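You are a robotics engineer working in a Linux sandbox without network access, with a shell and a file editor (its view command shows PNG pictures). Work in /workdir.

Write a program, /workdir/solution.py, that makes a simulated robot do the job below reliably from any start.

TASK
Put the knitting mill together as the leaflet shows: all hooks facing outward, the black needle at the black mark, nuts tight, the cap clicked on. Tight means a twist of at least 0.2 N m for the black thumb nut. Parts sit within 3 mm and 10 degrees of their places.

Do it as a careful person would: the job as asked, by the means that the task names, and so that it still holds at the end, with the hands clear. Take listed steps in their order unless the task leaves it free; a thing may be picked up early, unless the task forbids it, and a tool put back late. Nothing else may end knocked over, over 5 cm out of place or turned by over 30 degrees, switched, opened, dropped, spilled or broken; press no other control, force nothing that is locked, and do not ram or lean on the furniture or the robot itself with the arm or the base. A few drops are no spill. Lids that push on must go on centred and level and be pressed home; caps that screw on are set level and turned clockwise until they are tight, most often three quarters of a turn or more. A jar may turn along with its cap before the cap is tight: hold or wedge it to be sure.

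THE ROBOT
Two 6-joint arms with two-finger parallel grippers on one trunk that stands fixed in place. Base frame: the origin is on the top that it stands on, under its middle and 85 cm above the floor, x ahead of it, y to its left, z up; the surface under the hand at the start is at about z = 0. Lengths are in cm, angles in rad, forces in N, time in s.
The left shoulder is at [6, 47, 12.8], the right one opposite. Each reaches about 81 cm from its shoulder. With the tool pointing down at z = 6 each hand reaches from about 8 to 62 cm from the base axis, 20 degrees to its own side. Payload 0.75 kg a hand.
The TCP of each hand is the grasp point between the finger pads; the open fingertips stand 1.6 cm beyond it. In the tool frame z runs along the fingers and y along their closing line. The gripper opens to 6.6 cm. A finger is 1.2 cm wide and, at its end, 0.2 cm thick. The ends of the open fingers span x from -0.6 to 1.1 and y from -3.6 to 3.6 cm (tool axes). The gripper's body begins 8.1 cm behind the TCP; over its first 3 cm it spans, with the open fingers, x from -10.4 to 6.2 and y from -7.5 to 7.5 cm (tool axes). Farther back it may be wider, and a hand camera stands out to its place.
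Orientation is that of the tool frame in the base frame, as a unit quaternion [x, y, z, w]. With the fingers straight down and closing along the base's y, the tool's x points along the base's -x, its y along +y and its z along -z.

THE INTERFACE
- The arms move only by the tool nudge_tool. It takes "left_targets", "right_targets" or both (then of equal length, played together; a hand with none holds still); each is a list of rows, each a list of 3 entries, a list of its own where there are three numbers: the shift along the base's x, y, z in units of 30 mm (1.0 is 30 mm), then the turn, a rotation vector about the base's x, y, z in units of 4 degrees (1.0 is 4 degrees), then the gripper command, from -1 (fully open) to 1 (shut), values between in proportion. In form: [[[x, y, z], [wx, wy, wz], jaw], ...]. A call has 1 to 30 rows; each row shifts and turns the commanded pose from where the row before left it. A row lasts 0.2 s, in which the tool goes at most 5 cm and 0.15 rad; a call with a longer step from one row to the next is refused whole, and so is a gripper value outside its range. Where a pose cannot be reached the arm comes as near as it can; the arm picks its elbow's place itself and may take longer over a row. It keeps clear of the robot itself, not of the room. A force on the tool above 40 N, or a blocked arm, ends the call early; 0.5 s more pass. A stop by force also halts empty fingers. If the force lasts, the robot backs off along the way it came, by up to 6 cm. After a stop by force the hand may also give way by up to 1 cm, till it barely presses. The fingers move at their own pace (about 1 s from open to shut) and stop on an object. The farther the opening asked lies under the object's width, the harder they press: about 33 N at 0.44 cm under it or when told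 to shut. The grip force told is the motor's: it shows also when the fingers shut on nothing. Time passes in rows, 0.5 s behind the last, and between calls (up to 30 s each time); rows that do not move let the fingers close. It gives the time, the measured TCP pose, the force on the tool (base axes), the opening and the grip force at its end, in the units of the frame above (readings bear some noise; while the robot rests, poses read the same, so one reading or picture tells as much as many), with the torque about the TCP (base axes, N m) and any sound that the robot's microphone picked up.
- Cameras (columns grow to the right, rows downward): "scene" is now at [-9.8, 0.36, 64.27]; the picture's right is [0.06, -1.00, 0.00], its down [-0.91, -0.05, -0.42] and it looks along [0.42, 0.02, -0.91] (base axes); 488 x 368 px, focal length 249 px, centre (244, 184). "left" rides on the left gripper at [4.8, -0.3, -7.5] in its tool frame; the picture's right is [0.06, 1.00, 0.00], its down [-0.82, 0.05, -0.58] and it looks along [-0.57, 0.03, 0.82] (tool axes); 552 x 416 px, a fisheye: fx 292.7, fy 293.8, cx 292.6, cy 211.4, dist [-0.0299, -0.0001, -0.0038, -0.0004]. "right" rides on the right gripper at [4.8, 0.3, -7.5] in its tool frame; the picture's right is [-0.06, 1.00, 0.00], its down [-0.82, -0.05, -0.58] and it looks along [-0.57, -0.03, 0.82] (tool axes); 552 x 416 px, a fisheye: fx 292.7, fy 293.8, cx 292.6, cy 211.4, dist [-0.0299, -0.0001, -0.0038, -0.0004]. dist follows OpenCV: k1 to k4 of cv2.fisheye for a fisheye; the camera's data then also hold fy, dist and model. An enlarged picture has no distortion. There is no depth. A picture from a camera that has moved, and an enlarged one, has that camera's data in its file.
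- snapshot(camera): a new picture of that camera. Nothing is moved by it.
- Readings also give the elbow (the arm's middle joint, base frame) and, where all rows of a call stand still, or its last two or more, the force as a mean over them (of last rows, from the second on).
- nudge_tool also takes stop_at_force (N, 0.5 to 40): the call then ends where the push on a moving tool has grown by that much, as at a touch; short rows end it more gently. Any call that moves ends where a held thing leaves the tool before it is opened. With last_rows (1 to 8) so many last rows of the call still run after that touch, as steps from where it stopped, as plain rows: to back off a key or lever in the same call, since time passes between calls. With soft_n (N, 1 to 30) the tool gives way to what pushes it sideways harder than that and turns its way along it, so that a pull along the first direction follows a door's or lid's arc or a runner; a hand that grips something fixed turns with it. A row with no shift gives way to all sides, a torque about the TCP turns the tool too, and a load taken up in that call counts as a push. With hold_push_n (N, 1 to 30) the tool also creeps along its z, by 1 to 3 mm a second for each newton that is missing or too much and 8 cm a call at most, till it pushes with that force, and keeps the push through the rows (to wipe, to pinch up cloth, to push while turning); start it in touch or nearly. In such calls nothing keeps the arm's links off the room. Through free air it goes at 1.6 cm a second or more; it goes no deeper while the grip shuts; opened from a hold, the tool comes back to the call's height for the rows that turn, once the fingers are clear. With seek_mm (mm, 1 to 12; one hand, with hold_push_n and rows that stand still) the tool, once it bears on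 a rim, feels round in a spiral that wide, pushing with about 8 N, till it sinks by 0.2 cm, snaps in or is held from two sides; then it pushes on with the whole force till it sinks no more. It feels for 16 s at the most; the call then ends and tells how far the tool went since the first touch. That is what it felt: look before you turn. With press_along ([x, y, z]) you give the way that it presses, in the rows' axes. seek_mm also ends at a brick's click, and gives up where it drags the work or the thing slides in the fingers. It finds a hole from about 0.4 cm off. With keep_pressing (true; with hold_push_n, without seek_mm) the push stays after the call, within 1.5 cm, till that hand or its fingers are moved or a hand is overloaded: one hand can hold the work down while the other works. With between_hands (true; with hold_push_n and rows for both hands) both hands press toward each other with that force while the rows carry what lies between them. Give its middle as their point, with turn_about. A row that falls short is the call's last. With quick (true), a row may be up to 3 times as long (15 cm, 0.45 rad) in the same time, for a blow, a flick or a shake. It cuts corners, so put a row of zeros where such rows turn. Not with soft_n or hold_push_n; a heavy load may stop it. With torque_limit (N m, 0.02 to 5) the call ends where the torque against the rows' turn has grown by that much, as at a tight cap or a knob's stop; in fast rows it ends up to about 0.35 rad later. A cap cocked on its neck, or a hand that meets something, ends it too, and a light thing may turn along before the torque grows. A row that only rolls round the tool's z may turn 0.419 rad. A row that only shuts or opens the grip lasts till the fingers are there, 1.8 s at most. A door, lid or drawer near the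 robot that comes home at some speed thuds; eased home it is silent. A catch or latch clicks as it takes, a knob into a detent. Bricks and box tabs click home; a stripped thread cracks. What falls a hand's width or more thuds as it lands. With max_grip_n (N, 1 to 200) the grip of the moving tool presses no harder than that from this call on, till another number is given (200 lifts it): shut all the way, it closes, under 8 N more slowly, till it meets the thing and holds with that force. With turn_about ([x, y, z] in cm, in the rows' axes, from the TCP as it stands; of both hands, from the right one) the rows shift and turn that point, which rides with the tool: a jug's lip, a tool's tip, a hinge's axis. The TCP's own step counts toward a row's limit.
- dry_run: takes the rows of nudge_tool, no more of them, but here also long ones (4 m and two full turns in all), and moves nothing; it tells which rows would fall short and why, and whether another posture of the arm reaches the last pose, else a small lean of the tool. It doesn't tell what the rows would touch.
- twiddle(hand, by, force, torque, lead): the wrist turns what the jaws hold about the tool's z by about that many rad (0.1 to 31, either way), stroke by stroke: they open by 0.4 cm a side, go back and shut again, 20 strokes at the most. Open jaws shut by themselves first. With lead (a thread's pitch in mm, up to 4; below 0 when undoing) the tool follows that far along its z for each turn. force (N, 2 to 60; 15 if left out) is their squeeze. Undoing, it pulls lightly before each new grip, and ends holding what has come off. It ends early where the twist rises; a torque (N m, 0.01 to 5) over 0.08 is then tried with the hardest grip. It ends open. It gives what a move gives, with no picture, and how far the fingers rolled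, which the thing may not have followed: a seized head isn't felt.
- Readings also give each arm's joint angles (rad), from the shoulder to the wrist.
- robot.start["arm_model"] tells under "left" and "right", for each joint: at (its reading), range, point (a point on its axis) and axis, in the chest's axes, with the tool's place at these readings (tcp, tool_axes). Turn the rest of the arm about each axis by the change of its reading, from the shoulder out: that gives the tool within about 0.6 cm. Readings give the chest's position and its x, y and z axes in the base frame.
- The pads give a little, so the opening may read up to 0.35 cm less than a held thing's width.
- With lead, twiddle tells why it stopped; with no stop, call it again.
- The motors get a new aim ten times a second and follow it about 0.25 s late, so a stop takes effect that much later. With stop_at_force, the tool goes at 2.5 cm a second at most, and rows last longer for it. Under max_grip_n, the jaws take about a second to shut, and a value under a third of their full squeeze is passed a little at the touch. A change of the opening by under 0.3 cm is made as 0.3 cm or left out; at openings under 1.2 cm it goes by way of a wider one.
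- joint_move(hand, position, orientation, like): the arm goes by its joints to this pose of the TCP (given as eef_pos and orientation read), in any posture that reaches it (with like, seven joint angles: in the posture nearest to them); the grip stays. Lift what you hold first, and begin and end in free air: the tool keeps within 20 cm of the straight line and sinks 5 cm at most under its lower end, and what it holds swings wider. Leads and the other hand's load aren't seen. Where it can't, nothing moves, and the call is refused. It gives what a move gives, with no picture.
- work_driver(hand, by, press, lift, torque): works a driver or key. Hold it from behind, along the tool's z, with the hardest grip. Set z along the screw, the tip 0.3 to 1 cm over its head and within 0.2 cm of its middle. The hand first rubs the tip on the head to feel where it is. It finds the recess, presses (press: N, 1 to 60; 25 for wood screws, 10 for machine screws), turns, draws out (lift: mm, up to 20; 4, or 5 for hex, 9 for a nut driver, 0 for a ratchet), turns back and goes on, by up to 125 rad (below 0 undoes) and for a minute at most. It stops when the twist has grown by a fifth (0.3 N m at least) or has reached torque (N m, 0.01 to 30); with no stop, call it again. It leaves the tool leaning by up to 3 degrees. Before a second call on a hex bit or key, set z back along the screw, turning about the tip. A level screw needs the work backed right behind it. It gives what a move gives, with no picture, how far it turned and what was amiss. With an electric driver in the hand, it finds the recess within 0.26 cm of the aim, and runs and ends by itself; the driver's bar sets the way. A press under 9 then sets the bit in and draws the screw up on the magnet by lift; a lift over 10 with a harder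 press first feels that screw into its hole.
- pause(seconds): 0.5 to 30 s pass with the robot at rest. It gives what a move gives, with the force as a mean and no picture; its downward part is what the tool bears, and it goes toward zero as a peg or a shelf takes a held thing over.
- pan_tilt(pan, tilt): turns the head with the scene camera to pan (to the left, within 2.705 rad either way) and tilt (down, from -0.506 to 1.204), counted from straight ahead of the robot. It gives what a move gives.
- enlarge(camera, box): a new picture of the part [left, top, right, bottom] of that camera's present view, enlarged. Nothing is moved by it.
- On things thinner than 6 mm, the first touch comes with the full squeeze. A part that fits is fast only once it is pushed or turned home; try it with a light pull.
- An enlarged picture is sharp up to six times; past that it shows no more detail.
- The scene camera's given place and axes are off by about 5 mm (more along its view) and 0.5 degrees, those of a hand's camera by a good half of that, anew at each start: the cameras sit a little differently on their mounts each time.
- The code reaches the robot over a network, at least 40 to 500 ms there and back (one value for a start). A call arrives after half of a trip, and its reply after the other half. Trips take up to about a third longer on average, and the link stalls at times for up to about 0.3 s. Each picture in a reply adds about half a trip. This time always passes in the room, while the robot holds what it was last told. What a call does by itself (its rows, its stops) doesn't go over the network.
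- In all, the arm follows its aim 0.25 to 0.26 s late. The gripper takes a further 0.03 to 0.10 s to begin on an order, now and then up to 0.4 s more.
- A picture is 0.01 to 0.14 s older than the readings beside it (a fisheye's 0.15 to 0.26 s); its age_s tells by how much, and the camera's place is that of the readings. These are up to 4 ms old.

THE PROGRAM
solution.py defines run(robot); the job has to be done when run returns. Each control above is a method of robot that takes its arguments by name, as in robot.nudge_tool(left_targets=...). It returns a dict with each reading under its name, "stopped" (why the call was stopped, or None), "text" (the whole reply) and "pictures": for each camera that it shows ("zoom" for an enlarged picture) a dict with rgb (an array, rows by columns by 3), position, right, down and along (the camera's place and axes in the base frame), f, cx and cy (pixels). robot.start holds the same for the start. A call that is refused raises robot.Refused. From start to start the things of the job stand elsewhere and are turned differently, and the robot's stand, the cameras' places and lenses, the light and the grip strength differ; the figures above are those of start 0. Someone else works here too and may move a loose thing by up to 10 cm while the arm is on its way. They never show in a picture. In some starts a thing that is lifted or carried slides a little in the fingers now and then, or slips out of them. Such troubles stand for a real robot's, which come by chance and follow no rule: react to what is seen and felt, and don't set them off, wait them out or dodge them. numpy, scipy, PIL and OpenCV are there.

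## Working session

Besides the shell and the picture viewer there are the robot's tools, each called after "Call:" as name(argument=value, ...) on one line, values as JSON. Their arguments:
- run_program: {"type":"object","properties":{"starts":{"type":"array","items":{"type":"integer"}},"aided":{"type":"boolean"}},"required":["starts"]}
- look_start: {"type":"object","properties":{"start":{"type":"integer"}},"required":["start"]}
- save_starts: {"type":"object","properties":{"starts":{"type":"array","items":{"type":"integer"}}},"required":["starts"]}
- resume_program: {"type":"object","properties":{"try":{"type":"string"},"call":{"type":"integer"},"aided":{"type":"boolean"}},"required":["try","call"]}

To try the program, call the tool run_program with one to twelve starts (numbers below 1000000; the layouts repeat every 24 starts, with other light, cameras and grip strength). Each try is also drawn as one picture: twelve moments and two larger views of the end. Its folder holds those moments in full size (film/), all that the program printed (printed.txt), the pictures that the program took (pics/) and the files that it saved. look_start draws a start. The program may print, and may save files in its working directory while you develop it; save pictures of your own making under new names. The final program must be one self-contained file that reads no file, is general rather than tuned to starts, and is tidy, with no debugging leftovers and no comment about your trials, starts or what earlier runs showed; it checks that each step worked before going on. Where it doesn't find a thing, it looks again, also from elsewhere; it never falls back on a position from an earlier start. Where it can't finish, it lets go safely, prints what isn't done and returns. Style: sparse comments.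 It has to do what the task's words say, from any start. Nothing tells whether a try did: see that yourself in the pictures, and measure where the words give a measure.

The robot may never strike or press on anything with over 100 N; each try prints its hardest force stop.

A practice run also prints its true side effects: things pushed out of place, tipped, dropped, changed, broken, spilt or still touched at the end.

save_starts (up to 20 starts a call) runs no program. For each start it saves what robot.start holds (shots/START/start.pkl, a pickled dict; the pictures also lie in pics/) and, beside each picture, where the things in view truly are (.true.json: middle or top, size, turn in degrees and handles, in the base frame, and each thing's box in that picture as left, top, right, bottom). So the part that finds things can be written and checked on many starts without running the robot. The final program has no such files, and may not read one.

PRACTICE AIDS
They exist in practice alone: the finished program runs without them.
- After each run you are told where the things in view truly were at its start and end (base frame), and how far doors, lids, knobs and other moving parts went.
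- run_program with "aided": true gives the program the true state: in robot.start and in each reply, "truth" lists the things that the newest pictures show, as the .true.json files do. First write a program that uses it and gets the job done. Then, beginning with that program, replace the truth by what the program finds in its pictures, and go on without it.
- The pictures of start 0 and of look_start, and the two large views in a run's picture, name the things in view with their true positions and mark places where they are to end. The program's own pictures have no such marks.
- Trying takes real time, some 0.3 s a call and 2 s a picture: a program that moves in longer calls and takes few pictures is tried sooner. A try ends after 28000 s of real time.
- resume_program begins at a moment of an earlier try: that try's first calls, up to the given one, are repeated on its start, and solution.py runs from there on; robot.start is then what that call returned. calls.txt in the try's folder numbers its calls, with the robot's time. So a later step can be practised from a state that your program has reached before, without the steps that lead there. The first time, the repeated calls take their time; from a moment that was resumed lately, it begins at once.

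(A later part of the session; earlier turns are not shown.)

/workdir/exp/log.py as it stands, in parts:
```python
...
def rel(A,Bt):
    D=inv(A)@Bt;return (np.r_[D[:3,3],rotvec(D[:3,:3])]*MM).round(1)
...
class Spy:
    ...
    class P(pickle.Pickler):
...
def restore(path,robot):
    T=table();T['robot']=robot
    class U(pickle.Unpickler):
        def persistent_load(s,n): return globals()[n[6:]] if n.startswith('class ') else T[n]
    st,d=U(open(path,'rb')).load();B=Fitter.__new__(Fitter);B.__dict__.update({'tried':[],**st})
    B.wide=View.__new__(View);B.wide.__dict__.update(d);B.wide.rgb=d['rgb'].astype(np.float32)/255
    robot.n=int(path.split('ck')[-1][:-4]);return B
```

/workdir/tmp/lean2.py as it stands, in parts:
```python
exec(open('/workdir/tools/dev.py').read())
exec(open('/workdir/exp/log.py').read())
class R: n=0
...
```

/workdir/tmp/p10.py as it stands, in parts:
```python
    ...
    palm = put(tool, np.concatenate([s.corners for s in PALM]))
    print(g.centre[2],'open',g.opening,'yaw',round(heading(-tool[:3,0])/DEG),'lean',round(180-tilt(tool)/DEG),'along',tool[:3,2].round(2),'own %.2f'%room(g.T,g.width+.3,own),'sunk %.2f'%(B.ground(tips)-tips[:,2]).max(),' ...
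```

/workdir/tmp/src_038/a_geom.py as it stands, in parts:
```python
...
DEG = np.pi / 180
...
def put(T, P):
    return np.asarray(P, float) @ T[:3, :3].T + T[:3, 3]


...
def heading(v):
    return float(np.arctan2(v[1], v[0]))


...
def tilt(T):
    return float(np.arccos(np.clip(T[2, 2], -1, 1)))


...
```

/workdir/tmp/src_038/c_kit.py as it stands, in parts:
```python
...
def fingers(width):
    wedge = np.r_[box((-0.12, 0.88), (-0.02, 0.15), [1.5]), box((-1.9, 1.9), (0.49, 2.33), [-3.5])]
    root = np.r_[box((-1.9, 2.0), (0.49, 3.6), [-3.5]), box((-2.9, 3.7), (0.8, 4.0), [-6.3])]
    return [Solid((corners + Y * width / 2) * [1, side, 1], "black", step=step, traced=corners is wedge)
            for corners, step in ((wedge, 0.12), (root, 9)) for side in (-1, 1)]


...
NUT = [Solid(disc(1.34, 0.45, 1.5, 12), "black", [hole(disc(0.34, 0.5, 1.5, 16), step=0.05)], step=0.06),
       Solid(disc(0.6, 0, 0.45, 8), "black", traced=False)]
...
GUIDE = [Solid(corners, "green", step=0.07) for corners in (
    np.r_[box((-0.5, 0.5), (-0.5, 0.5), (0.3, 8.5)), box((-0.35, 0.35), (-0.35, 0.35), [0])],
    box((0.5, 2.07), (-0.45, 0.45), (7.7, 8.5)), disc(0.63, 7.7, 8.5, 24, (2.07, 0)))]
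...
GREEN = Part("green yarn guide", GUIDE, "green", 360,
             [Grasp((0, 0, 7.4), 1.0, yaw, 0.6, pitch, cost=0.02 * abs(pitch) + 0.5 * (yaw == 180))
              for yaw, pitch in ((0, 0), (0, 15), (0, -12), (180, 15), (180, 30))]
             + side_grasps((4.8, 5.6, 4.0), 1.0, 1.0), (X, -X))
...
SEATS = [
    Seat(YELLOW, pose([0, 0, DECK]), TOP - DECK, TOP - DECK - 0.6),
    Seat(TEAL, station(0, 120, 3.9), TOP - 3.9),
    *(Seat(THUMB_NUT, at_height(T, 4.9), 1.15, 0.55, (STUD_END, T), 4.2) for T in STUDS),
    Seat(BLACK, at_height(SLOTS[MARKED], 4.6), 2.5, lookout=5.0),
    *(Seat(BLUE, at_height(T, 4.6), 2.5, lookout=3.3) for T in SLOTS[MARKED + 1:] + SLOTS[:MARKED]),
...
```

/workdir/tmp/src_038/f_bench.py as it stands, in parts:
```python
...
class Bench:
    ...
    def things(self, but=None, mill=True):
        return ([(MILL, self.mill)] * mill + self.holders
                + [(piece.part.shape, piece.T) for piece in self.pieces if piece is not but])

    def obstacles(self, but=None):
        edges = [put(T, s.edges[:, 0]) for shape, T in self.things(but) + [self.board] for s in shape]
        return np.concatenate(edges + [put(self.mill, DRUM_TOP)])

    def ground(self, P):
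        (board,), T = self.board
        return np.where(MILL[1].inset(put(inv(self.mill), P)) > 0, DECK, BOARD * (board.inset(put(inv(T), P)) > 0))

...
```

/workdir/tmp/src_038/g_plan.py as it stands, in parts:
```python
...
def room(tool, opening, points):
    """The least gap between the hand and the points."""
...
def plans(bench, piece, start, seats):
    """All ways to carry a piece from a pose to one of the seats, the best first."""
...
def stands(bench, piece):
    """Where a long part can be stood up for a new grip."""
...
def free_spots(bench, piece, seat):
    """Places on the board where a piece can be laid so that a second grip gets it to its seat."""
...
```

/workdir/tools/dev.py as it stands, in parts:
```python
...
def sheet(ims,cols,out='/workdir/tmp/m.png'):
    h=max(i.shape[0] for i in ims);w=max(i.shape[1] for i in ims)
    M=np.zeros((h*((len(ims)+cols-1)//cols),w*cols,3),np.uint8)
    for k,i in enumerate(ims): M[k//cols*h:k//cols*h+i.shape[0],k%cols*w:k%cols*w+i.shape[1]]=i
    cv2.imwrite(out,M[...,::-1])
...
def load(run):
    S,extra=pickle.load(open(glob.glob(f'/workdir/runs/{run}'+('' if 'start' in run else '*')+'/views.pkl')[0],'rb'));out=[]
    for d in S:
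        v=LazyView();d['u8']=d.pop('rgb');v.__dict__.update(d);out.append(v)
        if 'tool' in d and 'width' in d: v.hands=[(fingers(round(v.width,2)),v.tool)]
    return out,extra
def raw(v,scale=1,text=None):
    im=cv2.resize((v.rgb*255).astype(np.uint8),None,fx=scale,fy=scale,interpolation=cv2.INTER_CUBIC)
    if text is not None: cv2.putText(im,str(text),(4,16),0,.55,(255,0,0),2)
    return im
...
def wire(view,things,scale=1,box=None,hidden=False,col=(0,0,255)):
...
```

```bash
cd /workdir && awk '/^== 19/{f=1} f' runs/038_start25/log.txt | grep -vE "^\s+\[|sink|rack|^(teal|white|red|black|orange)" | cut -c1-170 | head -70
```

```text
== 19 green yarn guide left cost 4.09 t 1120.5 call 645 staged yaw/lean [(58, 26), (34, 60)]
  inspect 0.89 0.61 0.94 [ 1.7 -0.1 -4.9 14.4 17.3  2. ]
# ck seat 19 call 648
== 19 green yarn guide left cost 8.02 t 1132.2 call 648 staged yaw/lean [(49, 39), (34, 60)]
  inspect 0.88 0.56 0.99 [-0.4 -0.5  0.2 -1.6 -1.9 -0. ]
  at grasp [ 0.8 -0.3  0.6 -0.2 -0.2 -0.1]
  width 0.88 [ 1.2 -0.7  0.8 -0.3 -0.4  0.2]
   mill 0.58 n 309 [-0.8  2.  -2.5  0.7 -0.3 -0.5]
  in hand 0.39 0.21 [ 0.2 -0.4  0.  -0.2 -0.2 -0.6] slid 0.39 [ 0.2 -0.4  0.1 -0.1 -0.2 -0.6] width 0.88
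   landmark 2.52 [-0.2  0.   0. ]
   lower 1.75 [-0.1  0.2 17.1  0.2  0.1  0.1] [2.0, -1.9, 3.4] []
   lower 0.65 [0.1 0.3 5.9 0.2 0.2 0.2] [0.4, -0.9, 3.0] []
   lower 0.00 [ 0.1 -0.1 -0.9  0.2  0.1  0.3] [2.3, -0.5, 3.8] []
   lower -0.30 [-0.1 -0.2 -2.6  0.   0.3  0. ] [-13.9, 11.4, 5.3] []
# ck seat 19 call 667
== 19 green yarn guide left cost 1.70 t 1193.0 call 667  yaw/lean [(-56, 15), (34, 15)]
  inspect 0.46 0.35 0.68 [ 0.7  0.7 -0.2 -1.6  0.7  2.2]
  at grasp [ 2.8 -1.3 14.4 -1.5 -1.3 -0.1]
!! the fingers did not get round the green yarn guide t 1209.0 call 674 [[], []]
# ck seat 19 call 674
  review blue needle 0.31 0.50 [-0.3 -0.2 -0.2 -0.2 -0.5 -0. ]
  review blue needle 0.61 0.71 [-0.1 -0.2 -0.1  0.  -0.5 -0.1]
  review black needle 0.97 0.40 [-0.4  0.2 -0.2 -0.1 -0.7 -0.6]
  review blue needle 0.70 0.68 [-0.3  0.6 -0.2  0.  -0.4 -0.1]
  review blue needle 0.63 0.55 [-0.3 -0.2 -0.2 -0.2 -0.7  0. ]
  review blue needle 0.57 0.56 [-0.6  0.  -0.4 -0.1 -1.   0.2]
  review blue needle 0.52 0.60 [-0.4  0.1 -0.3 -0.4 -0.8 -0. ]
  review blue needle 0.63 0.56 [-0.3 -0.1 -0.2 -0.1 -0.5 -0.1]
  review blue needle 0.79 0.55 [-0.5 -0.3 -0.3 -0.2 -0.5 -0.1]
  review blue needle 0.55 0.58 [-0.2  0.3 -0.2 -0.5 -0.4  0.2]
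  review blue needle 0.43 0.48 [-0.2  0.5 -0.1 -0.1 -0.3 -0.1]
  review blue needle 0.62 0.75 [ 0.  -0.1  0.  -0.   0.1  0.1]
  review yellow gear ring 0.44 0.39 [ 0.2  0.1  0.1 -0.   0.2 -0.1]
  review teal clamp ring 0.65 0.72 [ 0.3  0.6 -0.6 -0.1  0.4 -0. ]
  review white crank wheel 0.62 0.64 [ 0.2  0.2 -0.5  0.1 -1.2  0.4]
  review red cap 0.76 0.85 [-0.2  0.1 -0.1  0.1 -0.   0. ]
  review orange row counter 0.68 0.64 [ 0.7  0.7  0.6 -0.5  0.2  0.1]
  review green yarn guide 0.56 0.51 [ 0.2 -0.6  0.1  0.1  0.2 -0. ]
  review black thumb nut 0.70 0.70 [-0.2 -0.6 -0.1  0.   0.1 -0.1]
  review black thumb nut 0.92 0.76 [ 0.4  0.3  0.4 -0.1 -0.  -0.4]
# ck seat 19 call 683
== 19 green yarn guide left cost 2.10 t 1216.8 call 683  yaw/lean [(-53, 31), (34, 30)]
  inspect 0.53 0.41 0.77 [ 0.2 -0.9 -0.1 -2.3  0.2  2.2]
  at grasp [ 1.9 -3.5 16.1 -1.9 -1.3 -0.2]
!! the fingers did not get round the green yarn guide t 1236.4 call 690 [[], []]
# ck seat 19 call 690
  review blue needle 0.36 0.49 [-0.2 -0.2 -0.2 -0.3 -0.5  0.1]
  review blue needle 0.62 0.72 [-0.1 -0.3 -0.1 -0.1 -0.5 -0. ]
  review black needle 0.97 0.41 [-0.5  0.2 -0.2 -0.1 -0.8 -0.4]
  review blue needle 0.69 0.64 [-0.4  0.6 -0.2  0.1 -0.5 -0.1]
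  review blue needle 0.64 0.56 [-0.3 -0.3 -0.2 -0.5 -0.8  0.1]
  review blue needle 0.57 0.54 [-0.6 -0.  -0.4 -0.1 -1.   0.2]
  review blue needle 0.52 0.59 [-0.3  0.1 -0.2 -0.5 -0.8 -0.1]
  review blue needle 0.62 0.60 [-0.2 -0.1 -0.1  0.1 -0.5 -0.2]
  review blue needle 0.80 0.59 [-0.5 -0.3 -0.3 -0.2 -0.5 -0.3]
  review blue needle 0.54 0.57 [-0.3  0.3 -0.3 -0.6 -0.4  0.3]
  review blue needle 0.46 0.49 [-0.1  0.5 -0.1 -0.1 -0.3 -0.1]
  review blue needle 0.45 0.66 [ 0.  -0.1  0.  -0.   0.1  0.1]
  review yellow gear ring 0.43 0.37 [ 0.4 -0.   0.2  0.   0.2 -0.1]
  review teal clamp ring 0.64 0.71 [ 0.3  0.6 -0.5 -0.   0.3 -0. ]
  review white crank wheel 0.62 0.63 [ 0.1  0.3 -0.5  0.2 -1.1  0.5]
  review red cap 0.75 0.85 [-0.2  0.  -0.1  0.   0.   0.1]
  review orange row counter 0.69 0.68 [ 1.   0.6  0.7 -0.6  0.2  0.5]
  review green yarn guide 0.56 0.52 [ 0.1 -0.2  0.1  1.7  0.4 -0.1]
  review black thumb nut 0.71 0.70 [-0.2 -0.6 -0.1  0.1  0.2 -0.1]
  review black thumb nut 0.92 0.75 [ 0.4  0.3  0.4 -0.2  0.  -0.3]
# ck seat 19 call 699
== 19 green yarn guide left cost 2.33 t 1244.3 call 699  yaw/lean [(-51, 18), (34, 15)]
  inspect 0.51 0.42 0.74 [-0.4  0.3 -0.3  0.9  0.8 -2.7]
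  at grasp [ 2.7 -3.9 16.4 -2.  -1.3 -0.1]
```

```bash
cd /workdir && awk '/^== 19/{f=1} f' runs/038_start25/log.txt | grep -E "^\s+\[.*(green|landmark|wide)|^==|sink|at grasp" | cut -c1-170 | head -40; echo; awk '/^== 19/{f=1} f' runs/038_start29/log.txt | grep -E "^\s+\[.*(green|landmark|wide)|^==|inspect|at grasp|in hand|lower|width|check" | cut -c1-170 | head -60
```

```text
== 19 green yarn guide left cost 4.09 t 1120.5 call 645 staged yaw/lean [(58, 26), (34, 60)]
   [115 green yarn guide]
== 19 green yarn guide left cost 8.02 t 1132.2 call 648 staged yaw/lean [(49, 39), (34, 60)]
   [116 green yarn guide]
    sink 0.9 [[-1.7, 1.8, 5.1]] [-0.7 -0.4  0.4]
    sink 0.0 [[-0.5, 1.0, 0.8]] [-0.  -0.  -0.1]
  at grasp [ 0.8 -0.3  0.6 -0.2 -0.2 -0.1]
   [117 wide]
   [118 green yarn guide]
   [119 landmark]
    sink 0.5 [[0.5, -0.7, 5.0]] [-0.1 -0.1  0. ]
    sink 0.0 [[0.1, -0.0, -0.6]] [-0.  -0.1 -0.2]
== 19 green yarn guide left cost 1.70 t 1193.0 call 667  yaw/lean [(-56, 15), (34, 15)]
   [120 green yarn guide]
    sink 0.9 [[-0.0, -0.1, 10.9]] [-0.2 -0.1  0. ]
    sink 0.0 [[3.7, -1.3, 8.9]] [-0.  -1.3 -0. ]
    sink 0.0 [[3.4, -0.8, 8.7]] [-0.1 -1.6 -0.2]
    sink 0.0 [[2.8, -0.7, 8.6]] [-0.1 -1.5 -0.1]
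  at grasp [ 2.8 -1.3 14.4 -1.5 -1.3 -0.1]
== 19 green yarn guide left cost 2.10 t 1216.8 call 683  yaw/lean [(-53, 31), (34, 30)]
   [126 green yarn guide]
    sink 0.9 [[-0.2, -1.2, 10.4]] [ 0.  -0.1  0.2]
    sink 0.0 [[1.8, -3.9, 10.5]] [ 0.3 -1.6  0.3]
    sink 0.0 [[1.8, -3.6, 10.4]] [ 0.3 -1.7  0.5]
    sink 0.0 [[1.9, -3.5, 10.4]] [ 0.3 -1.7  0.4]
  at grasp [ 1.9 -3.5 16.1 -1.9 -1.3 -0.2]
== 19 green yarn guide left cost 2.33 t 1244.3 call 699  yaw/lean [(-51, 18), (34, 15)]
   [132 green yarn guide]
    sink 0.9 [[0.5, -1.3, 10.6]] [ 0.  -0.3 -0.3]
    sink 0.0 [[2.9, -4.5, 10.3]] [ 0.  -1.6 -0.1]
    sink 0.0 [[2.5, -3.5, 10.2]] [ 0.3 -1.5  0. ]
    sink 0.0 [[1.6, -2.4, 10.1]] [-0.  -1.4  0.2]
  at grasp [ 2.7 -3.9 16.4 -2.  -1.3 -0.1]
== 19 green yarn guide left cost 2.75 t 1271.1 call 715  yaw/lean [(-53, 31), (34, 30)]
   [138 green yarn guide]
    sink 0.9 [[0.5, -1.0, 11.3]] [-0.1 -0.1  0.3]
    sink 0.0 [[2.0, -3.2, 10.9]] [ 0.1 -1.5  0.2]
    sink 0.0 [[2.1, -3.2, 10.9]] [ 0.1 -1.5  0.1]
    sink 0.0 [[2.1, -3.0, 10.7]] [ 0.1 -1.5  0.3]
  at grasp [ 2.5 -3.2 16.7 -2.1 -1.3 -0. ]

== 19 green yarn guide left cost 9.27 t 1275.3 call 649  yaw/lean [(-2, 50), (124, 40)]
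   [116 green yarn guide]
  inspect 0.96 0.84 0.96 [-1.6 -2.7 -0.4  1.1 -0.1 -0.6]
  at grasp [-0.1 -0.4  8.1 -1.  -0.4  0. ]
== 19 green yarn guide left cost 10.03 t 1334.3 call 666  yaw/lean [(-2, 50), (124, 40)]
   [123 green yarn guide]
  inspect 0.98 0.80 0.97 [-1.7 -1.8 -0.6  1.2 -0.1 -0.2]
  at grasp [-0.5 -0.4  8.  -1.1 -0.4  0. ]
== 19 green yarn guide left cost 10.24 t 1398.2 call 683  yaw/lean [(-3, 50), (124, 40)]
   [130 green yarn guide]
  inspect 0.96 0.81 0.96 [-1.5 -1.7 -0.4  0.8 -0.2 -0.2]
  at grasp [ 0.2 -0.4  7.2 -0.8 -0.4  0.2]
== 19 green yarn guide left cost 10.50 t 1462.2 call 700  yaw/lean [(-2, 50), (124, 40)]
   [137 green yarn guide]
  inspect 0.95 0.83 0.96 [-1.5 -1.6 -0.3  1.  -0.1 -0.2]
  at grasp [ 1.6 -4.4 10.9 -1.8 -0.7 -0. ]
== 19 green yarn guide left cost 10.75 t 1529.7 call 719 staged yaw/lean [(178, 40), (-146, 50)]
   [144 green yarn guide]
  inspect 0.92 0.66 0.99 [-1.2 -1.4 -0.6 -1.4  2.4  0. ]
  at grasp [ 0.5 -0.3  3.3 -0.5 -0.3  0.5]
  width 0.88 [ 0.6  0.3  1.5 -0.1 -0.5  0.3]
   [145 wide]
   [146 green yarn guide]
  in hand 0.91 0.76 [-0.6 -0.1 -0.2 -0.6  0.3 -0.3] slid 0.91 [-0.6 -0.1 -0.2 -1.4  0.3 -0.3] width 0.88
   [147 landmark]
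   lower 1.75 [ 0.3  0.2 16.6 -0.1 -0.1  0. ] [0.5, 0.3, 5.1] []
   lower 0.65 [-0.1  0.1  7.5 -0.  -0.1  0.2] [2.9, -0.2, 5.8] []
   lower 0.00 [-0.2 -0.4  1.3 -0.1 -0.1  0.1] [2.1, -1.0, 6.4] []
   lower -0.30 [-0.  -0.3 -0.4 -0.4 -0.1  0.2] [3.7, -0.4, 6.4] []
== 19 green yarn guide left cost 1.70 t 1608.5 call 739  yaw/lean [(-56, 15), (34, 15)]
   [148 green yarn guide]
  inspect 0.81 0.50 0.93 [-0.7  2.1 -1.2  0.3  0.  -0.4]
  at grasp [ 0.1 -0.3  1.7 -0.2 -0.2 -0.1]
  width 0.91 [-0.3 -0.4  0.7 -0.2 -0.1 -0.1]
   [149 wide]
   [150 green yarn guide]
  in hand 0.80 0.57 [-1.2 -0.4 -0.3 -0.2  0.9  0.2] slid 0.80 [-1.2 -0.4 -0.4 -0.2  0.8  0.2] width 0.91
   [151 landmark]
   lower 1.75 [ 1.  -2.5 20.5 -0.4 -0.2 -0.1] [6.5, -15.8, 2.1] []
   lower 0.65 [ 3.  -4.6 19.5 -1.  -1.  -0.3] [1.6, -9.9, 23.1] []
   [153 wide]
   [154 green yarn guide]
  in hand 0.82 0.58 [-1.1 -2.1 -0.7 -1.5  0.4 -0. ] slid 0.82 [-1.2 -2.1 -0.8 -1.5  0.4  0. ] width 0.92
   [155 landmark]
   lower 1.75 [-0.6 -0.  19.4  0.1  0.1  0.1] [7.6, -16.2, 1.7] []
   lower 0.65 [-0.7  0.8  6.3 -0.2  0.1 -0.1] [0.5, -2.4, 4.9] []
   lower 0.00 [-0.8  0.8 -0.3 -0.2 -0.1  0.1] [0.7, -1.3, 4.3] []
   lower -0.30 [-0.7  1.  -2.2 -0.  -0.   0. ] [-4.2, 9.8, -0.7] []
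   [156 green yarn guide]
  check 0.84 0.52 0.93 [-1.   0.2 -1.7  0.1  0.6  0.2]
```

```bash
cd /workdir && cat > tmp/g1.py <<'EOF'
exec(open('/workdir/tools/dev.py').read())
A,ea=load('038_start25');B,eb=load('038_start29')
ims=[raw(A[i],.8,'25/%d'%i) for i in (115,116,117,118)]+[wire(A[120],[(GUIDE,A[120].T0)],.8),wire(A[126],[(GUIDE,A[126].T0)],.8),raw(B[116],.8,'29/116'),raw(B[144],.8,'29/144')]
sheet(ims,4)
EOF
python3 tmp/g1.py; ls runs/038_start29/film
```

```text
00_0s.png
01_41s.png
02_95s.png
03_187s.png
04_296s.png
05_454s.png
06_652s.png
07_805s.png
08_994s.png
09_1313s.png
10_1530s.png
11_1690s.png
```

View /workdir/tmp/m.png

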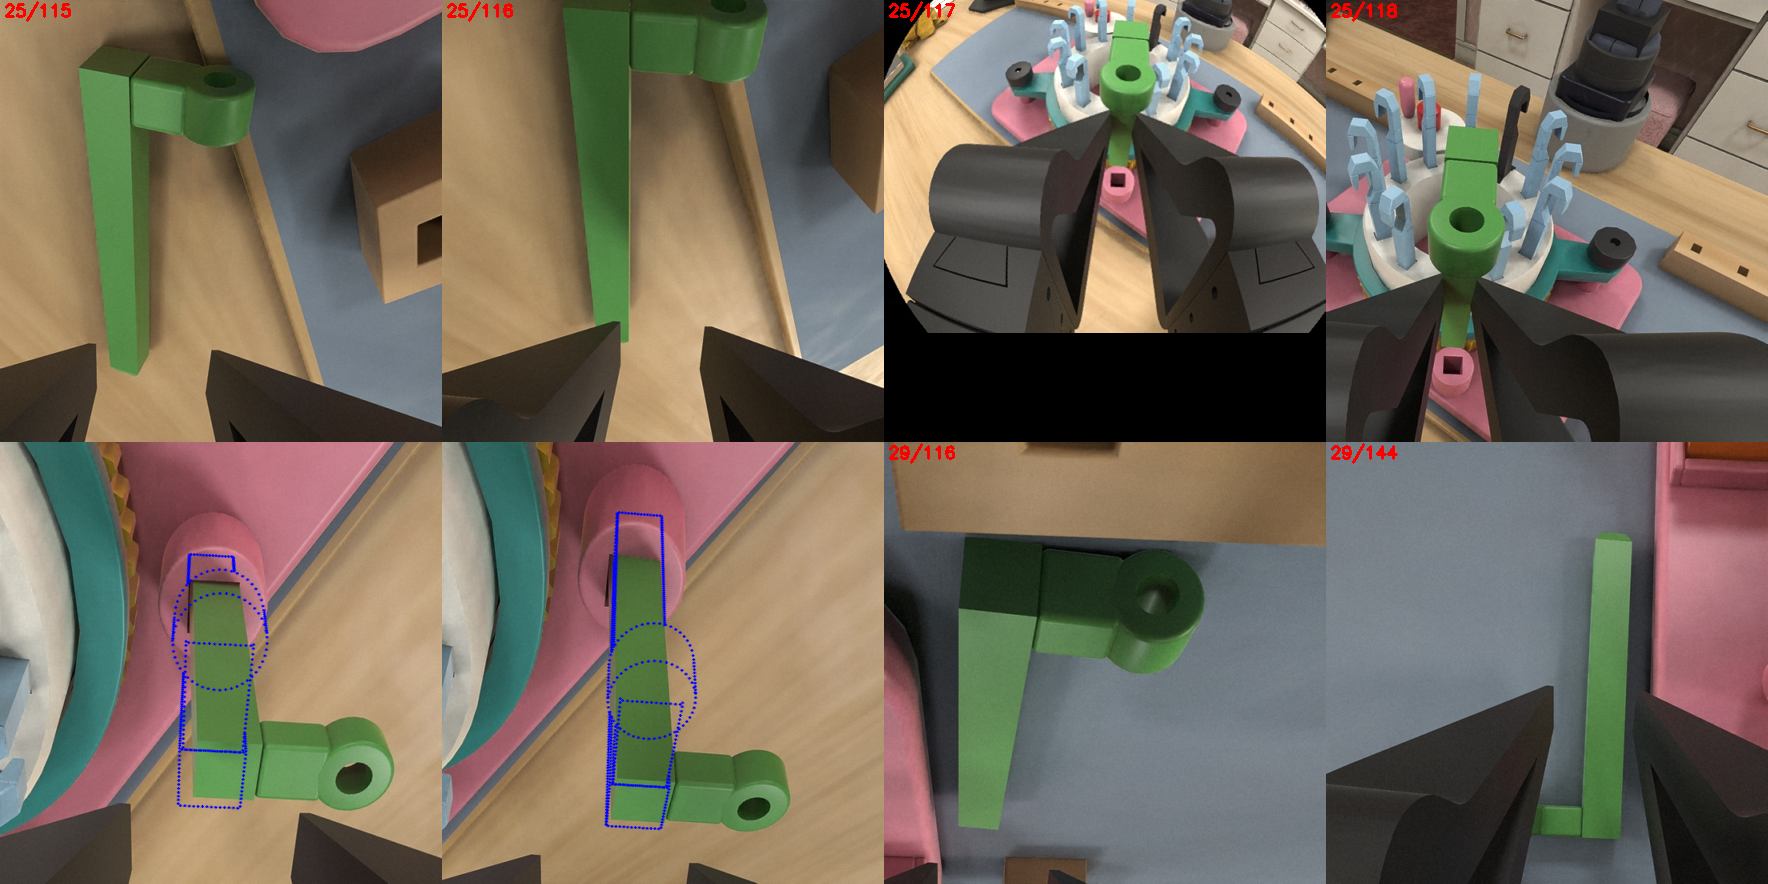

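```bash
cd /workdir && cat > tmp/g2.py <<'EOF'
exec(open('tools/dev.py').read())
exec(open('exp/log.py').read())
class R:
    n=0
    def dry_run(s,**k): return dict(text='')
B=restore('runs/038_start29/ck649.pkl',R())
seat=SEATS[19];pc=[p for p in B.pieces if p.part is GREEN][0]
print(rel(np.eye(4),pc.T))
def show(P,n=4):
    for p in P[:n]:
        tool=p.start@p.grasp.T;end=B.mill@p.seat.T@p.turn@p.grasp.T
        gs=[]
        for (shape,T) in B.things(pc)+[B.board]:
            pts=np.concatenate([put(T,s.edges[:,0]) for s in shape]);g=room(tool,p.grasp.opening,pts)
            if g<0.6: gs.append((shape[0].colour,round(g,2)))
        tips=put(tool,np.concatenate([s.corners for s in fingers(round(p.grasp.opening,1))]))
        print('  %.2f'%p.cost,p.arm.side,'gcost %.2f'%p.grasp.cost,'seatcost %.2f'%p.seat.cost,'open',p.grasp.opening,p.grasp.centre[2],[(round(heading(-T[:3,0])/DEG),round(180-tilt(T)/DEG)) for T in (tool,end)],gs,'sunk %.2f'%(B.ground(tips)-tips[:,2]).max(),'endroom %.2f'%room(end,p.grasp.width+.7,B.obstacles(pc)))
print('direct');show(plans(B,pc,pc.T,[seat]))
print('stands');show(plans(B,pc,pc.T,stands(B,pc)))
print('spots');show(plans(B,pc,pc.T,free_spots(B,pc,seat)))
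EOF
python3 tmp/g2.py
```

```text
[230.6 139.9  15.2 -69.1 -69.3  68. ]
direct
  9.27 left gcost 1.92 seatcost 0.00 open 1.8 5.6 [(-2, 50), (124, 40)] [('white', np.float64(-0.13))] sunk -0.38 endroom 0.82
stands
  10.88 left gcost 1.92 seatcost 2.00 open 1.8 5.6 [(-2, 50), (34, 40)] [('white', np.float64(-0.13))] sunk -0.38 endroom 2.00
spots
  13.71 left gcost 1.92 seatcost 4.99 open 1.8 5.6 [(-2, 50), (180, 50)] [('white', np.float64(-0.13))] sunk -0.38 endroom 2.00
```

```bash
cd /workdir && for s in 26 28 30 33 34; do echo "--- $s"; grep -B14 "nut is not on its stud" runs/038_start$s/log.txt | grep -vE "sink|^#" | cut -c1-140 | tail -9; done
```

```text
--- 26
   [42 black thumb nut]
  centre 0.70 0.44 0.84 [-2.9 -0.9 -0.4  0.3 -0.2 -5.4] [-2.8 -3.1]
     roll 35.0 q6 2.797 lag 0.007 [-0.7 -0.7 -0.4] [-1.8, -5.2, -0.2] 0.04 2.61 []
   [43 black thumb nut]
  centre 0.72 0.47 0.84 [-3.2 -1.  -0.5  0.4  0.4  3.9] [ 0.2 -0.7]
     roll 40.6 q6 2.791 lag 0.008 [-0.9  4.3  0.8] [-0.6, -0.2, -1.5] 0.15 2.41 []
   [44 black thumb nut]
  centre 0.58 0.20 0.85 [-5.  -3.3 -0.1 -0.  -0.5 -6.1] [-1.6 -2.9]
!! the nut is not on its stud t 391.3 call 184 [[], []]
--- 28
     fine q6 0.730 lag -0.044 [-1.3 -1.2  1.4] [-0.6, 0.8, -0.6] 0.26 2.55 []
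     fine q6 0.698 lag -0.042 [-1.3 -1.2  1.4] [-0.2, 2.6, -0.3] 0.21 2.58 []
     fine q6 0.663 lag -0.037 [-1.2 -1.3  1.5] [-0.1, -1.8, 0.4] 0.13 2.58 []
     fine q6 0.630 lag -0.034 [-1.3 -1.2  1.4] [-0.9, 2.3, -0.5] 0.14 2.58 []
     fine q6 0.602 lag -0.036 [-1.3 -1.3  1.5] [-0.2, -3.0, 0.2] 0.16 2.55 []
  twist 0.23 drag 0.03
   [52 black thumb nut]
  centre 0.48 0.09 0.79 [-0.   2.5  0.8 -0.  -0.  -9.5] [-3.6 -1.6]
!! the nut is not on its stud t 519.9 call 302 [[], []]
--- 30
     roll 18.3 q6 2.791 lag 0.013 [-1.4 -0.2 -2.7] [-1.8, -1.7, 0.2] 0.07 2.55 []
   [37 black thumb nut]
  centre 0.70 0.49 0.79 [-1.4 -0.6 -0.5  0.4 -0.5  2.4] [-0.8 -1. ]
     roll 23.9 q6 2.792 lag 0.025 [-1.2  0.2 -0.3] [-1.5, -1.8, -0.5] 0.0 2.55 []
     roll 29.4 q6 2.785 lag 0.024 [-2.2  0.9 -0.2] [1.2, 3.0, 1.2] 0.01 2.59 []
     roll 35.0 q6 2.787 lag 0.024 [-2.3  1.8  0.7] [-2.1, 0.5, 0.1] 0.03 2.52 []
   [38 black thumb nut]
  centre 0.40 0.10 0.68 [ -1.1   0.5  -0.    0.   -0.1 -21.1] [-0.3  0.5]
!! the nut is not on its stud t 332.1 call 154 [[], []]
--- 33
     fine q6 0.723 lag -0.042 [ 1.9 -1.5  0.9] [-1.3, 1.0, 0.4] 0.25 2.55 []
     fine q6 0.696 lag -0.046 [ 1.7 -1.5  0.9] [-0.2, -5.1, -0.5] 0.29 2.55 []
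     fine q6 0.670 lag -0.050 [ 1.6 -1.6  0.9] [-2.5, 1.7, -0.2] 0.35 2.53 []
     fine q6 0.639 lag -0.049 [ 1.5 -1.4  0.9] [-1.3, 2.2, -0.3] 0.41 2.53 []
     fine q6 0.602 lag -0.042 [ 1.5 -1.3  0.9] [0.8, -7.0, -0.4] 0.31 2.53 []
  twist 0.29 drag 0.08
   [53 black thumb nut]
  centre 0.39 0.04 0.70 [  1.4   4.2  -0.2   0.    0.  -12.5] [-3.   1.3]
!! the nut is not on its stud t 634.2 call 339 [[], []]
--- 34
     fine q6 -0.745 lag 0.063 [0.3 0.5 0.9] [3.3, 5.8, 0.5] 0.29 2.57 []
     fine q6 -0.710 lag 0.059 [0.2 0.5 0.8] [1.0, 1.3, -0.4] 0.31 2.57 []
     fine q6 -0.681 lag 0.059 [0.4 0.6 0.9] [0.9, 1.5, 0.1] 0.27 2.57 []
     fine q6 -0.646 lag 0.054 [0.4 0.6 0.9] [3.7, 3.7, -0.8] 0.21 2.57 []
     fine q6 -0.615 lag 0.053 [0.4 0.4 0.9] [2.1, 3.8, 0.4] 0.21 2.57 []
  twist 0.28 drag 0.05
   [40 black thumb nut]
  centre 0.23 0.12 0.33 [ -8.2   0.8  -1.9  -0.1   0.1 -13.4] [-0.8  1.1]
!! the nut is not on its stud t 445.5 call 204 [[], []]
```

```bash
cd /workdir && cat > tmp/n1.py <<'EOF'
exec(open('/workdir/tools/dev.py').read())
ims=[]
for s,i in ((26,43),(26,44),(28,52),(30,37),(30,38),(33,53),(34,39),(34,40)):
    A,_=load('038_start%d'%s);v=A[i]
    im=wire(v,[(NUT,v.T0)],.8);cv2.putText(im,'%d/%d'%(s,i),(4,16),0,.55,(255,0,0),2);ims.append(im)
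sheet(ims,4)
EOF
python3 tmp/n1.py; for r in 030 038; do grep -h "  centre" runs/${r}_start*/log.txt | awk '{print int($3*10)/10}' | sort | uniq -c | tr '\n' ' '; echo; done
```

```text
      3 0      21 0.3      48 0.4      19 0.5 
      2 0       2 0.1       1 0.2      13 0.3      75 0.4      30 0.5 
```

View /workdir/tmp/m.png

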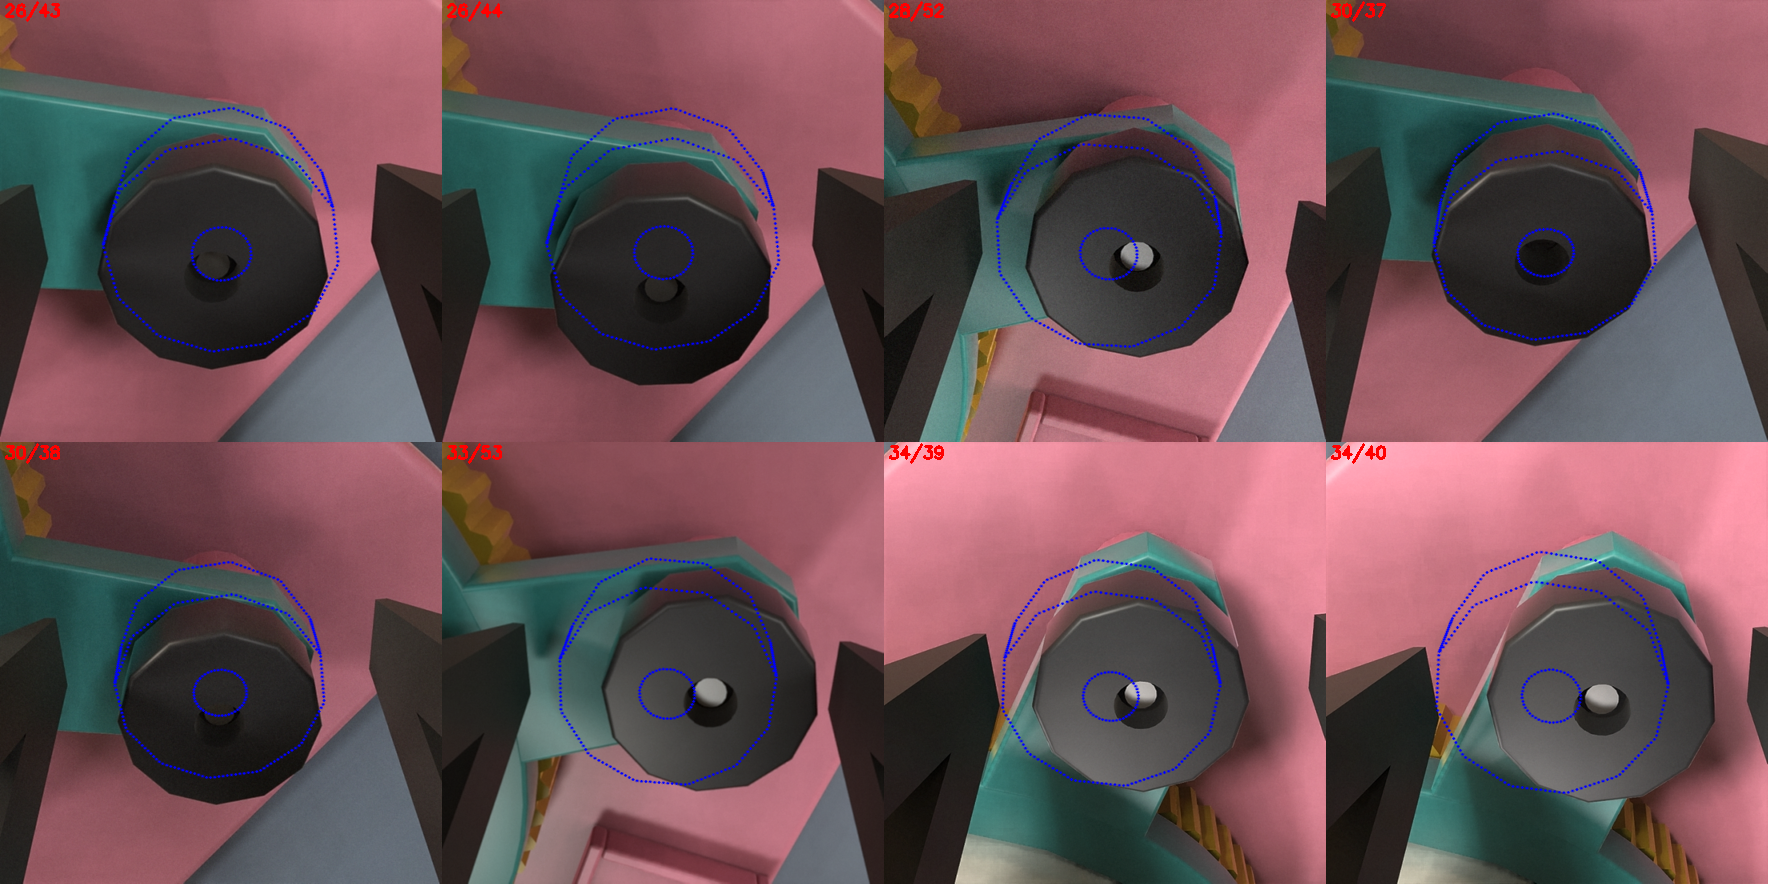

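```bash
cd /workdir && for s in 28 26; do echo "--- $s"; grep -E "fine|twist|roll|centre|^== [23]|!!" runs/038_start$s/log.txt | awk '/fine/{printf "%s/%s/%s ", $5, $(NF-2), $(NF-1); f=1; next} /roll/{printf "r%s:%s ", $2, $(NF-2); f=1; next} {if(f)print ""; f=0; if($1!="centre")print substr($0,1,60)}' | grep -v '^$'; done
```

```text
--- 28
== 2 black thumb nut right cost 0.52 t 182.3 call 97  yaw/le
r7.1:0.02 r12.7:0.01 r18.2:0.0 
r23.8:-0.03 r29.4:0.04 r35.0:-0.02 
r37.9:commanded 
0.055/0.22/2.55 0.061/0.31/2.55 0.061/0.29/2.58 0.054/0.25/2.58 0.060/0.3/2.58 0.060/0.32/2.58 0.060/0.28/2.58 0.058/0.35/2.6 
  twist 0.30 drag 0.01
== 3 black thumb nut left cost 0.03 t 342.6 call 192  yaw/le
r7.1:0.06 r12.7:-0.04 r18.3:0.04 
r23.8:0.05 r29.4:0.08 
r35.0:-0.03 
r38.1:pose 
-0.039/0.13/2.58 -0.037/0.15/2.58 -0.043/0.16/2.58 -0.040/0.14/2.58 -0.040/0.22/2.58 -0.040/0.22/2.58 -0.050/0.31/2.58 -0.041/0.24/2.58 -0.045/0.24/2.58 -0.045/0.2/2.58 -0.043/0.2/2.6 -0.044/0.19/2.6 -0.042/0.18/2.6 -0.039/0.14/2.6 -0.036/0.13/2.6 -0.041/0.16/2.6 -0.037/0.09/2.58 -0.036/0.06/2.58 -0.034/0.07/2.58 -0.043/0.09/2.58 -0.038/0.08/2.55 -0.043/0.19/2.55 -0.041/0.22/2.55 -0.047/0.29/2.55 -0.040/0.2/2.55 -0.044/0.26/2.55 -0.042/0.21/2.58 -0.037/0.13/2.58 -0.034/0.14/2.58 -0.036/0.16/2.55 
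  twist 0.23 drag 0.03
!! the nut is not on its stud t 519.9 call 302 [[], []]
r39.0:pose 
-0.014/0.17/2.58 -0.013/0.15/2.58 -0.008/0.12/2.58 -0.010/0.11/2.55 -0.005/0.15/2.53 -0.009/0.14/2.55 -0.006/0.13/2.55 -0.014/0.15/2.55 -0.007/0.19/2.58 -0.005/0.2/2.58 -0.018/0.31/2.58 -0.011/0.24/2.58 -0.010/0.22/2.6 -0.009/0.19/2.6 -0.006/0.21/2.6 -0.001/0.15/2.6 -0.012/0.2/2.6 -0.004/0.11/2.6 -0.001/0.1/2.6 0.002/0.08/2.58 -0.002/0.14/2.58 -0.001/0.1/2.58 -0.009/0.21/2.55 -0.006/0.17/2.55 -0.010/0.23/2.55 -0.016/0.21/2.55 -0.013/0.18/2.55 -0.015/0.22/2.55 -0.008/0.2/2.58 -0.005/0.17/2.58 
  twist 0.19 drag 0.07
-0.009/0.16/2.55 -0.006/0.14/2.55 -0.012/0.29/2.55 -0.010/0.16/2.58 -0.005/0.19/2.58 -0.007/0.1/2.55 -0.005/0.19/2.55 -0.007/0.17/2.55 -0.005/0.12/2.55 -0.005/0.22/2.55 -0.005/0.27/2.58 -0.009/0.23/2.58 -0.008/0.21/2.58 -0.013/0.29/2.58 -0.007/0.29/2.58 -0.009/0.23/2.6 -0.008/0.23/2.6 -0.008/0.24/2.6 -0.008/0.22/2.6 -0.007/0.15/2.6 -0.003/0.2/2.6 0.001/0.11/2.58 0.001/0.15/2.58 -0.003/0.17/2.58 0.000/0.11/2.55 -0.009/0.18/2.55 -0.009/0.17/2.55 -0.011/0.21/2.55 -0.006/0.2/2.55 -0.006/0.21/2.55 
  twist 0.20 drag 0.07
-0.012/0.21/2.55 -0.007/0.18/2.55 -0.004/0.19/2.53 -0.006/0.22/2.53 -0.006/0.24/2.58 -0.003/0.19/2.58 -0.003/0.21/2.58 0.003/0.11/2.55 -0.008/0.19/2.55 -0.008/0.17/2.53 -0.005/0.19/2.55 -0.005/0.2/2.55 -0.007/0.24/2.55 -0.013/0.29/2.58 -0.010/0.3/2.58 -0.008/0.3/2.58 -0.014/0.32/2.58 -0.007/0.26/2.6 -0.008/0.21/2.6 -0.006/0.23/2.6 -0.007/0.2/2.6 -0.005/0.19/2.6 -0.004/0.15/2.6 -0.001/0.16/2.58 0.003/0.15/2.58 -0.001/0.16/2.58 -0.001/0.16/2.58 -0.001/0.2/2.55 -0.002/0.18/2.55 -0.006/0.23/2.55 
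  twist 0.24 drag 0.07
--- 26
== 2 black thumb nut right cost 0.52 t 213.1 call 96  yaw/le
r7.1:0.02 
r12.7:-0.01 r18.3:0.0 
r23.9:0.1 r29.4:0.02 
r35.0:0.04 
r40.6:0.15 
!! the nut is not on its stud t 391.3 call 184 [[], []]
r40.7:pose 
0.016/0.25/2.6 0.019/0.21/2.6 0.018/0.21/2.6 0.018/0.23/2.59 0.017/0.17/2.59 0.012/0.13/2.58 0.017/0.16/2.58 0.016/0.13/2.57 0.011/0.19/2.56 0.022/0.23/2.56 0.022/0.22/2.56 0.026/0.31/2.56 0.018/0.24/2.55 0.017/0.26/2.55 0.018/0.24/2.57 0.020/0.24/2.57 0.017/0.18/2.57 0.018/0.2/2.57 0.013/0.16/2.56 0.015/0.23/2.55 0.010/0.16/2.56 0.016/0.18/2.56 0.017/0.24/2.56 0.021/0.23/2.57 0.018/0.24/2.57 0.024/0.3/2.58 0.026/0.24/2.58 0.017/0.27/2.58 0.018/0.24/2.59 0.016/0.22/2.6 
  twist 0.20 drag 0.07
0.025/0.25/2.58 0.026/0.32/2.58 0.019/0.25/2.59 0.026/0.34/2.59 0.017/0.24/2.6 0.025/0.29/2.6 0.015/0.17/2.6 0.021/0.21/2.6 0.019/0.18/2.59 0.016/0.16/2.59 0.011/0.12/2.58 0.022/0.13/2.57 0.019/0.15/2.57 0.025/0.28/2.56 0.025/0.2/2.56 0.026/0.23/2.56 0.028/0.32/2.56 0.017/0.22/2.55 0.017/0.21/2.55 0.023/0.27/2.57 0.016/0.22/2.57 0.022/0.31/2.57 0.017/0.23/2.56 0.019/0.23/2.55 0.013/0.14/2.56 0.017/0.23/2.56 0.024/0.27/2.56 0.027/0.29/2.56 0.019/0.26/2.57 0.028/0.33/2.57 
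  twist 0.23 drag 0.07
== 3 black thumb nut left cost 0.06 t 576.9 call 296  yaw/le
r7.1:0.05 r12.7:0.0 r18.3:-0.01 
r23.8:0.07 r29.4:0.01 r35.0:0.0 
r37.8:pose 
-0.055/0.19/2.57 -0.058/0.19/2.57 -0.054/0.19/2.57 -0.055/0.22/2.57 -0.052/0.14/2.56 -0.050/0.18/2.55 -0.054/0.14/2.56 -0.055/0.17/2.56 -0.055/0.19/2.56 -0.060/0.23/2.56 -0.059/0.29/2.57 -0.056/0.29/2.58 -0.054/0.34/2.58 -0.059/0.29/2.59 -0.051/0.32/2.59 -0.052/0.23/2.6 -0.056/0.28/2.6 -0.049/0.26/2.6 -0.051/0.28/2.6 -0.048/0.17/2.59 -0.047/0.21/2.59 -0.050/0.18/2.58 -0.047/0.22/2.58 -0.044/0.24/2.57 -0.054/0.24/2.56 -0.058/0.27/2.56 -0.056/0.3/2.56 -0.052/0.3/2.56 -0.056/0.3/2.56 -0.051/0.3/2.56 
  twist 0.29 drag 0.03
-0.049/0.23/2.56 -0.053/0.22/2.56 -0.055/0.27/2.56 -0.060/0.27/2.55 -0.059/0.33/2.56 -0.046/0.27/2.57 -0.049/0.31/2.57 -0.051/0.29/2.57 -0.050/0.22/2.57 -0.051/0.27/2.56 -0.047/0.25/2.56 -0.049/0.19/2.56 -0.053/0.28/2.56 -0.052/0.34/2.56 -0.055/0.34/2.57 
  twist 0.29 drag 0.03
```

```bash
cd /workdir && grep -l twiddle exp/*.py runs/*/calls.txt 2>/dev/null | head; grep -h -i "twiddle\|twist" runs/0{0,1}*/printed.txt 2>/dev/null | cut -c1-260 | head -20; for r in 027 030 038; do for d in runs/${r}_start*; do echo -n "$(basename $d | sed 's/_start/:/')[$(grep twist $d/log.txt | awk '{printf $2" "}')] "; done; echo; done
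```

```text
exp/e16.py
runs/016_start0/calls.txt
027:1[0.30 0.28 0.31 ] 027:3[0.31 0.29 ] 027:4[0.29 0.27 0.27 ] 027:5[0.29 0.30 ] 027:6[0.25 0.29 0.31 ] 027:7[0.30 0.27 0.28 ] 027:8[0.31 0.30 ] 027:9[0.24 0.26 0.29 0.29 ] 
030:11[0.30 ] 030:12[0.31 0.29 ] 030:13[0.30 0.30 ] 030:15[0.29 0.30 ] 030:16[0.31 0.29 ] 030:17[0.28 0.31 0.30 ] 030:18[0.30 0.31 ] 030:19[0.32 0.30 ] 030:28[0.30 0.21 0.23 0.23 0.29 ] 030:31[0.29 0.33 ] 
038:24[0.30 0.30 ] 038:25[0.36 0.30 ] 038:26[0.20 0.23 0.29 0.29 ] 038:27[0.31 0.29 ] 038:28[0.30 0.23 0.19 0.20 0.24 ] 038:29[0.31 0.29 ] 038:30[0.32 0.29 ] 038:32[0.29 0.24 0.28 ] 038:33[0.31 0.29 0.29 ] 038:34[0.28 0.29 0.26 0.26 0.28 ] 038:35[0.29 0.30 ] 038:36[0.34 0.29 ] 
```

```bash
cd /workdir && cat exp/e16.py | head -50; grep -i -n "twiddle" runs/016_start0/calls.txt; grep -i -E "twiddle|rolled|twist|tight" runs/016_start0/log.txt runs/016_start0/printed.txt | cut -c1-400 | head
```

```text
def body(B,robot):
    B.find_mill();B.survey()
    for a in B.arms: B.calibrate(a)
    for seat in SEATS[:4]:
        end=B.mill@seat.T
        piece=min((p for p in B.pieces if p.part is seat.part and p.seat is None),key=lambda p:norm(p.middle-end[:3,3]))
        t0=time.time();P=plans(B,piece,piece.T,[(end,0)],seat.entry);plan=P[0];arm=plan.arm
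        say('==',seat.part.name,len(P),'%.1fs'%(time.time()-t0),arm.side,'cost %.2f'%plan.cost,'t',arm.reply['t'],'yaws',[round(heading(-(T@plan.grasp.T)[:3,0])/DEG) for T in (plan.start,plan.end)])
        held=B.take(piece,plan)
        held,end,above=B.insert(piece,plan,held,seat)
        keep(arm.look(),'down',arm)
        if seat.part is THUMB_NUT:
            for i in range(3):
                r=robot.twiddle(hand=arm.side,by=12,force=15,torque=.3,lead=1.0);arm.note(r);arm.anchor();say(brief(r),wrel(end,arm.true()@held),r[arm.side+'_torque'],arm.width)
                arm.jaw=arm.width
                keep(B.close_look(arm,piece.part,end),'tw',arm)
                if 'rose' in r['text'] or 'twist' in r['text']: break
        B.let_go(arm,plan.grasp);piece.seat=seat;piece.holder=None
        B.check(arm,piece,end,seat.entry)
    B.park(*B.arms);B.scene();B.scene(B.mill[:3,3]+4*Z,4)
run=guarded(body)
139:139 287.8 s twiddle
141:141 367.8 s twiddle
143:143 407.0 s twiddle
174:174 527.6 s twiddle
176:176 603.5 s twiddle
178:178 674.8 s twiddle
runs/016_start0/log.txt:t: 287.8 / stopped: the force on the tool changed by as much as was asked; the commanded pose is now the measured one / fingers rolled: 2.793 / strokes: 2 [  -1.2   -3.9   11.4    2.3   -0.5 -101.5] [-0.22, -0.13, 0.03] 6.57
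runs/016_start0/log.txt:t: 367.8 / fingers rolled: 5.48 / strokes: 4 [  -1.8   -3.8    5.3    4.2    0.1 -154.3] [-0.31, -0.04, 0.05] 6.53
runs/016_start0/log.txt:t: 407.0 / fingers rolled: 1.518 / strokes: 4 / stopped: the arm has no room for the strokes [  -4.2   -3.3    4.6    4.     0.5 -164.6] [0.26, 0.07, 0.07] 2.64
runs/016_start0/log.txt:t: 527.6 / stopped: the force on the tool changed by as much as was asked; the commanded pose is now the measured one / fingers rolled: 2.897 / strokes: 3 [  -0.7    0.3   -0.8   -1.6    0.1 -175. ] [0.21, -0.23, 0.09] 6.55
runs/016_start0/log.txt:t: 603.5 / fingers rolled: 0.017 / strokes: 2 [   2.9    0.5   -4.    -3.1   -0.  -176.1] [0.2, -0.17, -0.02] 6.55
runs/016_start0/log.txt:t: 674.8 / stopped: the force on the tool changed by as much as was asked; the commanded pose is now the measured one / fingers rolled: 0.559 / strokes: 3 [   1.6    0.5   -5.1   -4.1    0.1 -171.9] [0.32, -0.07, -0.01] 6.6
```

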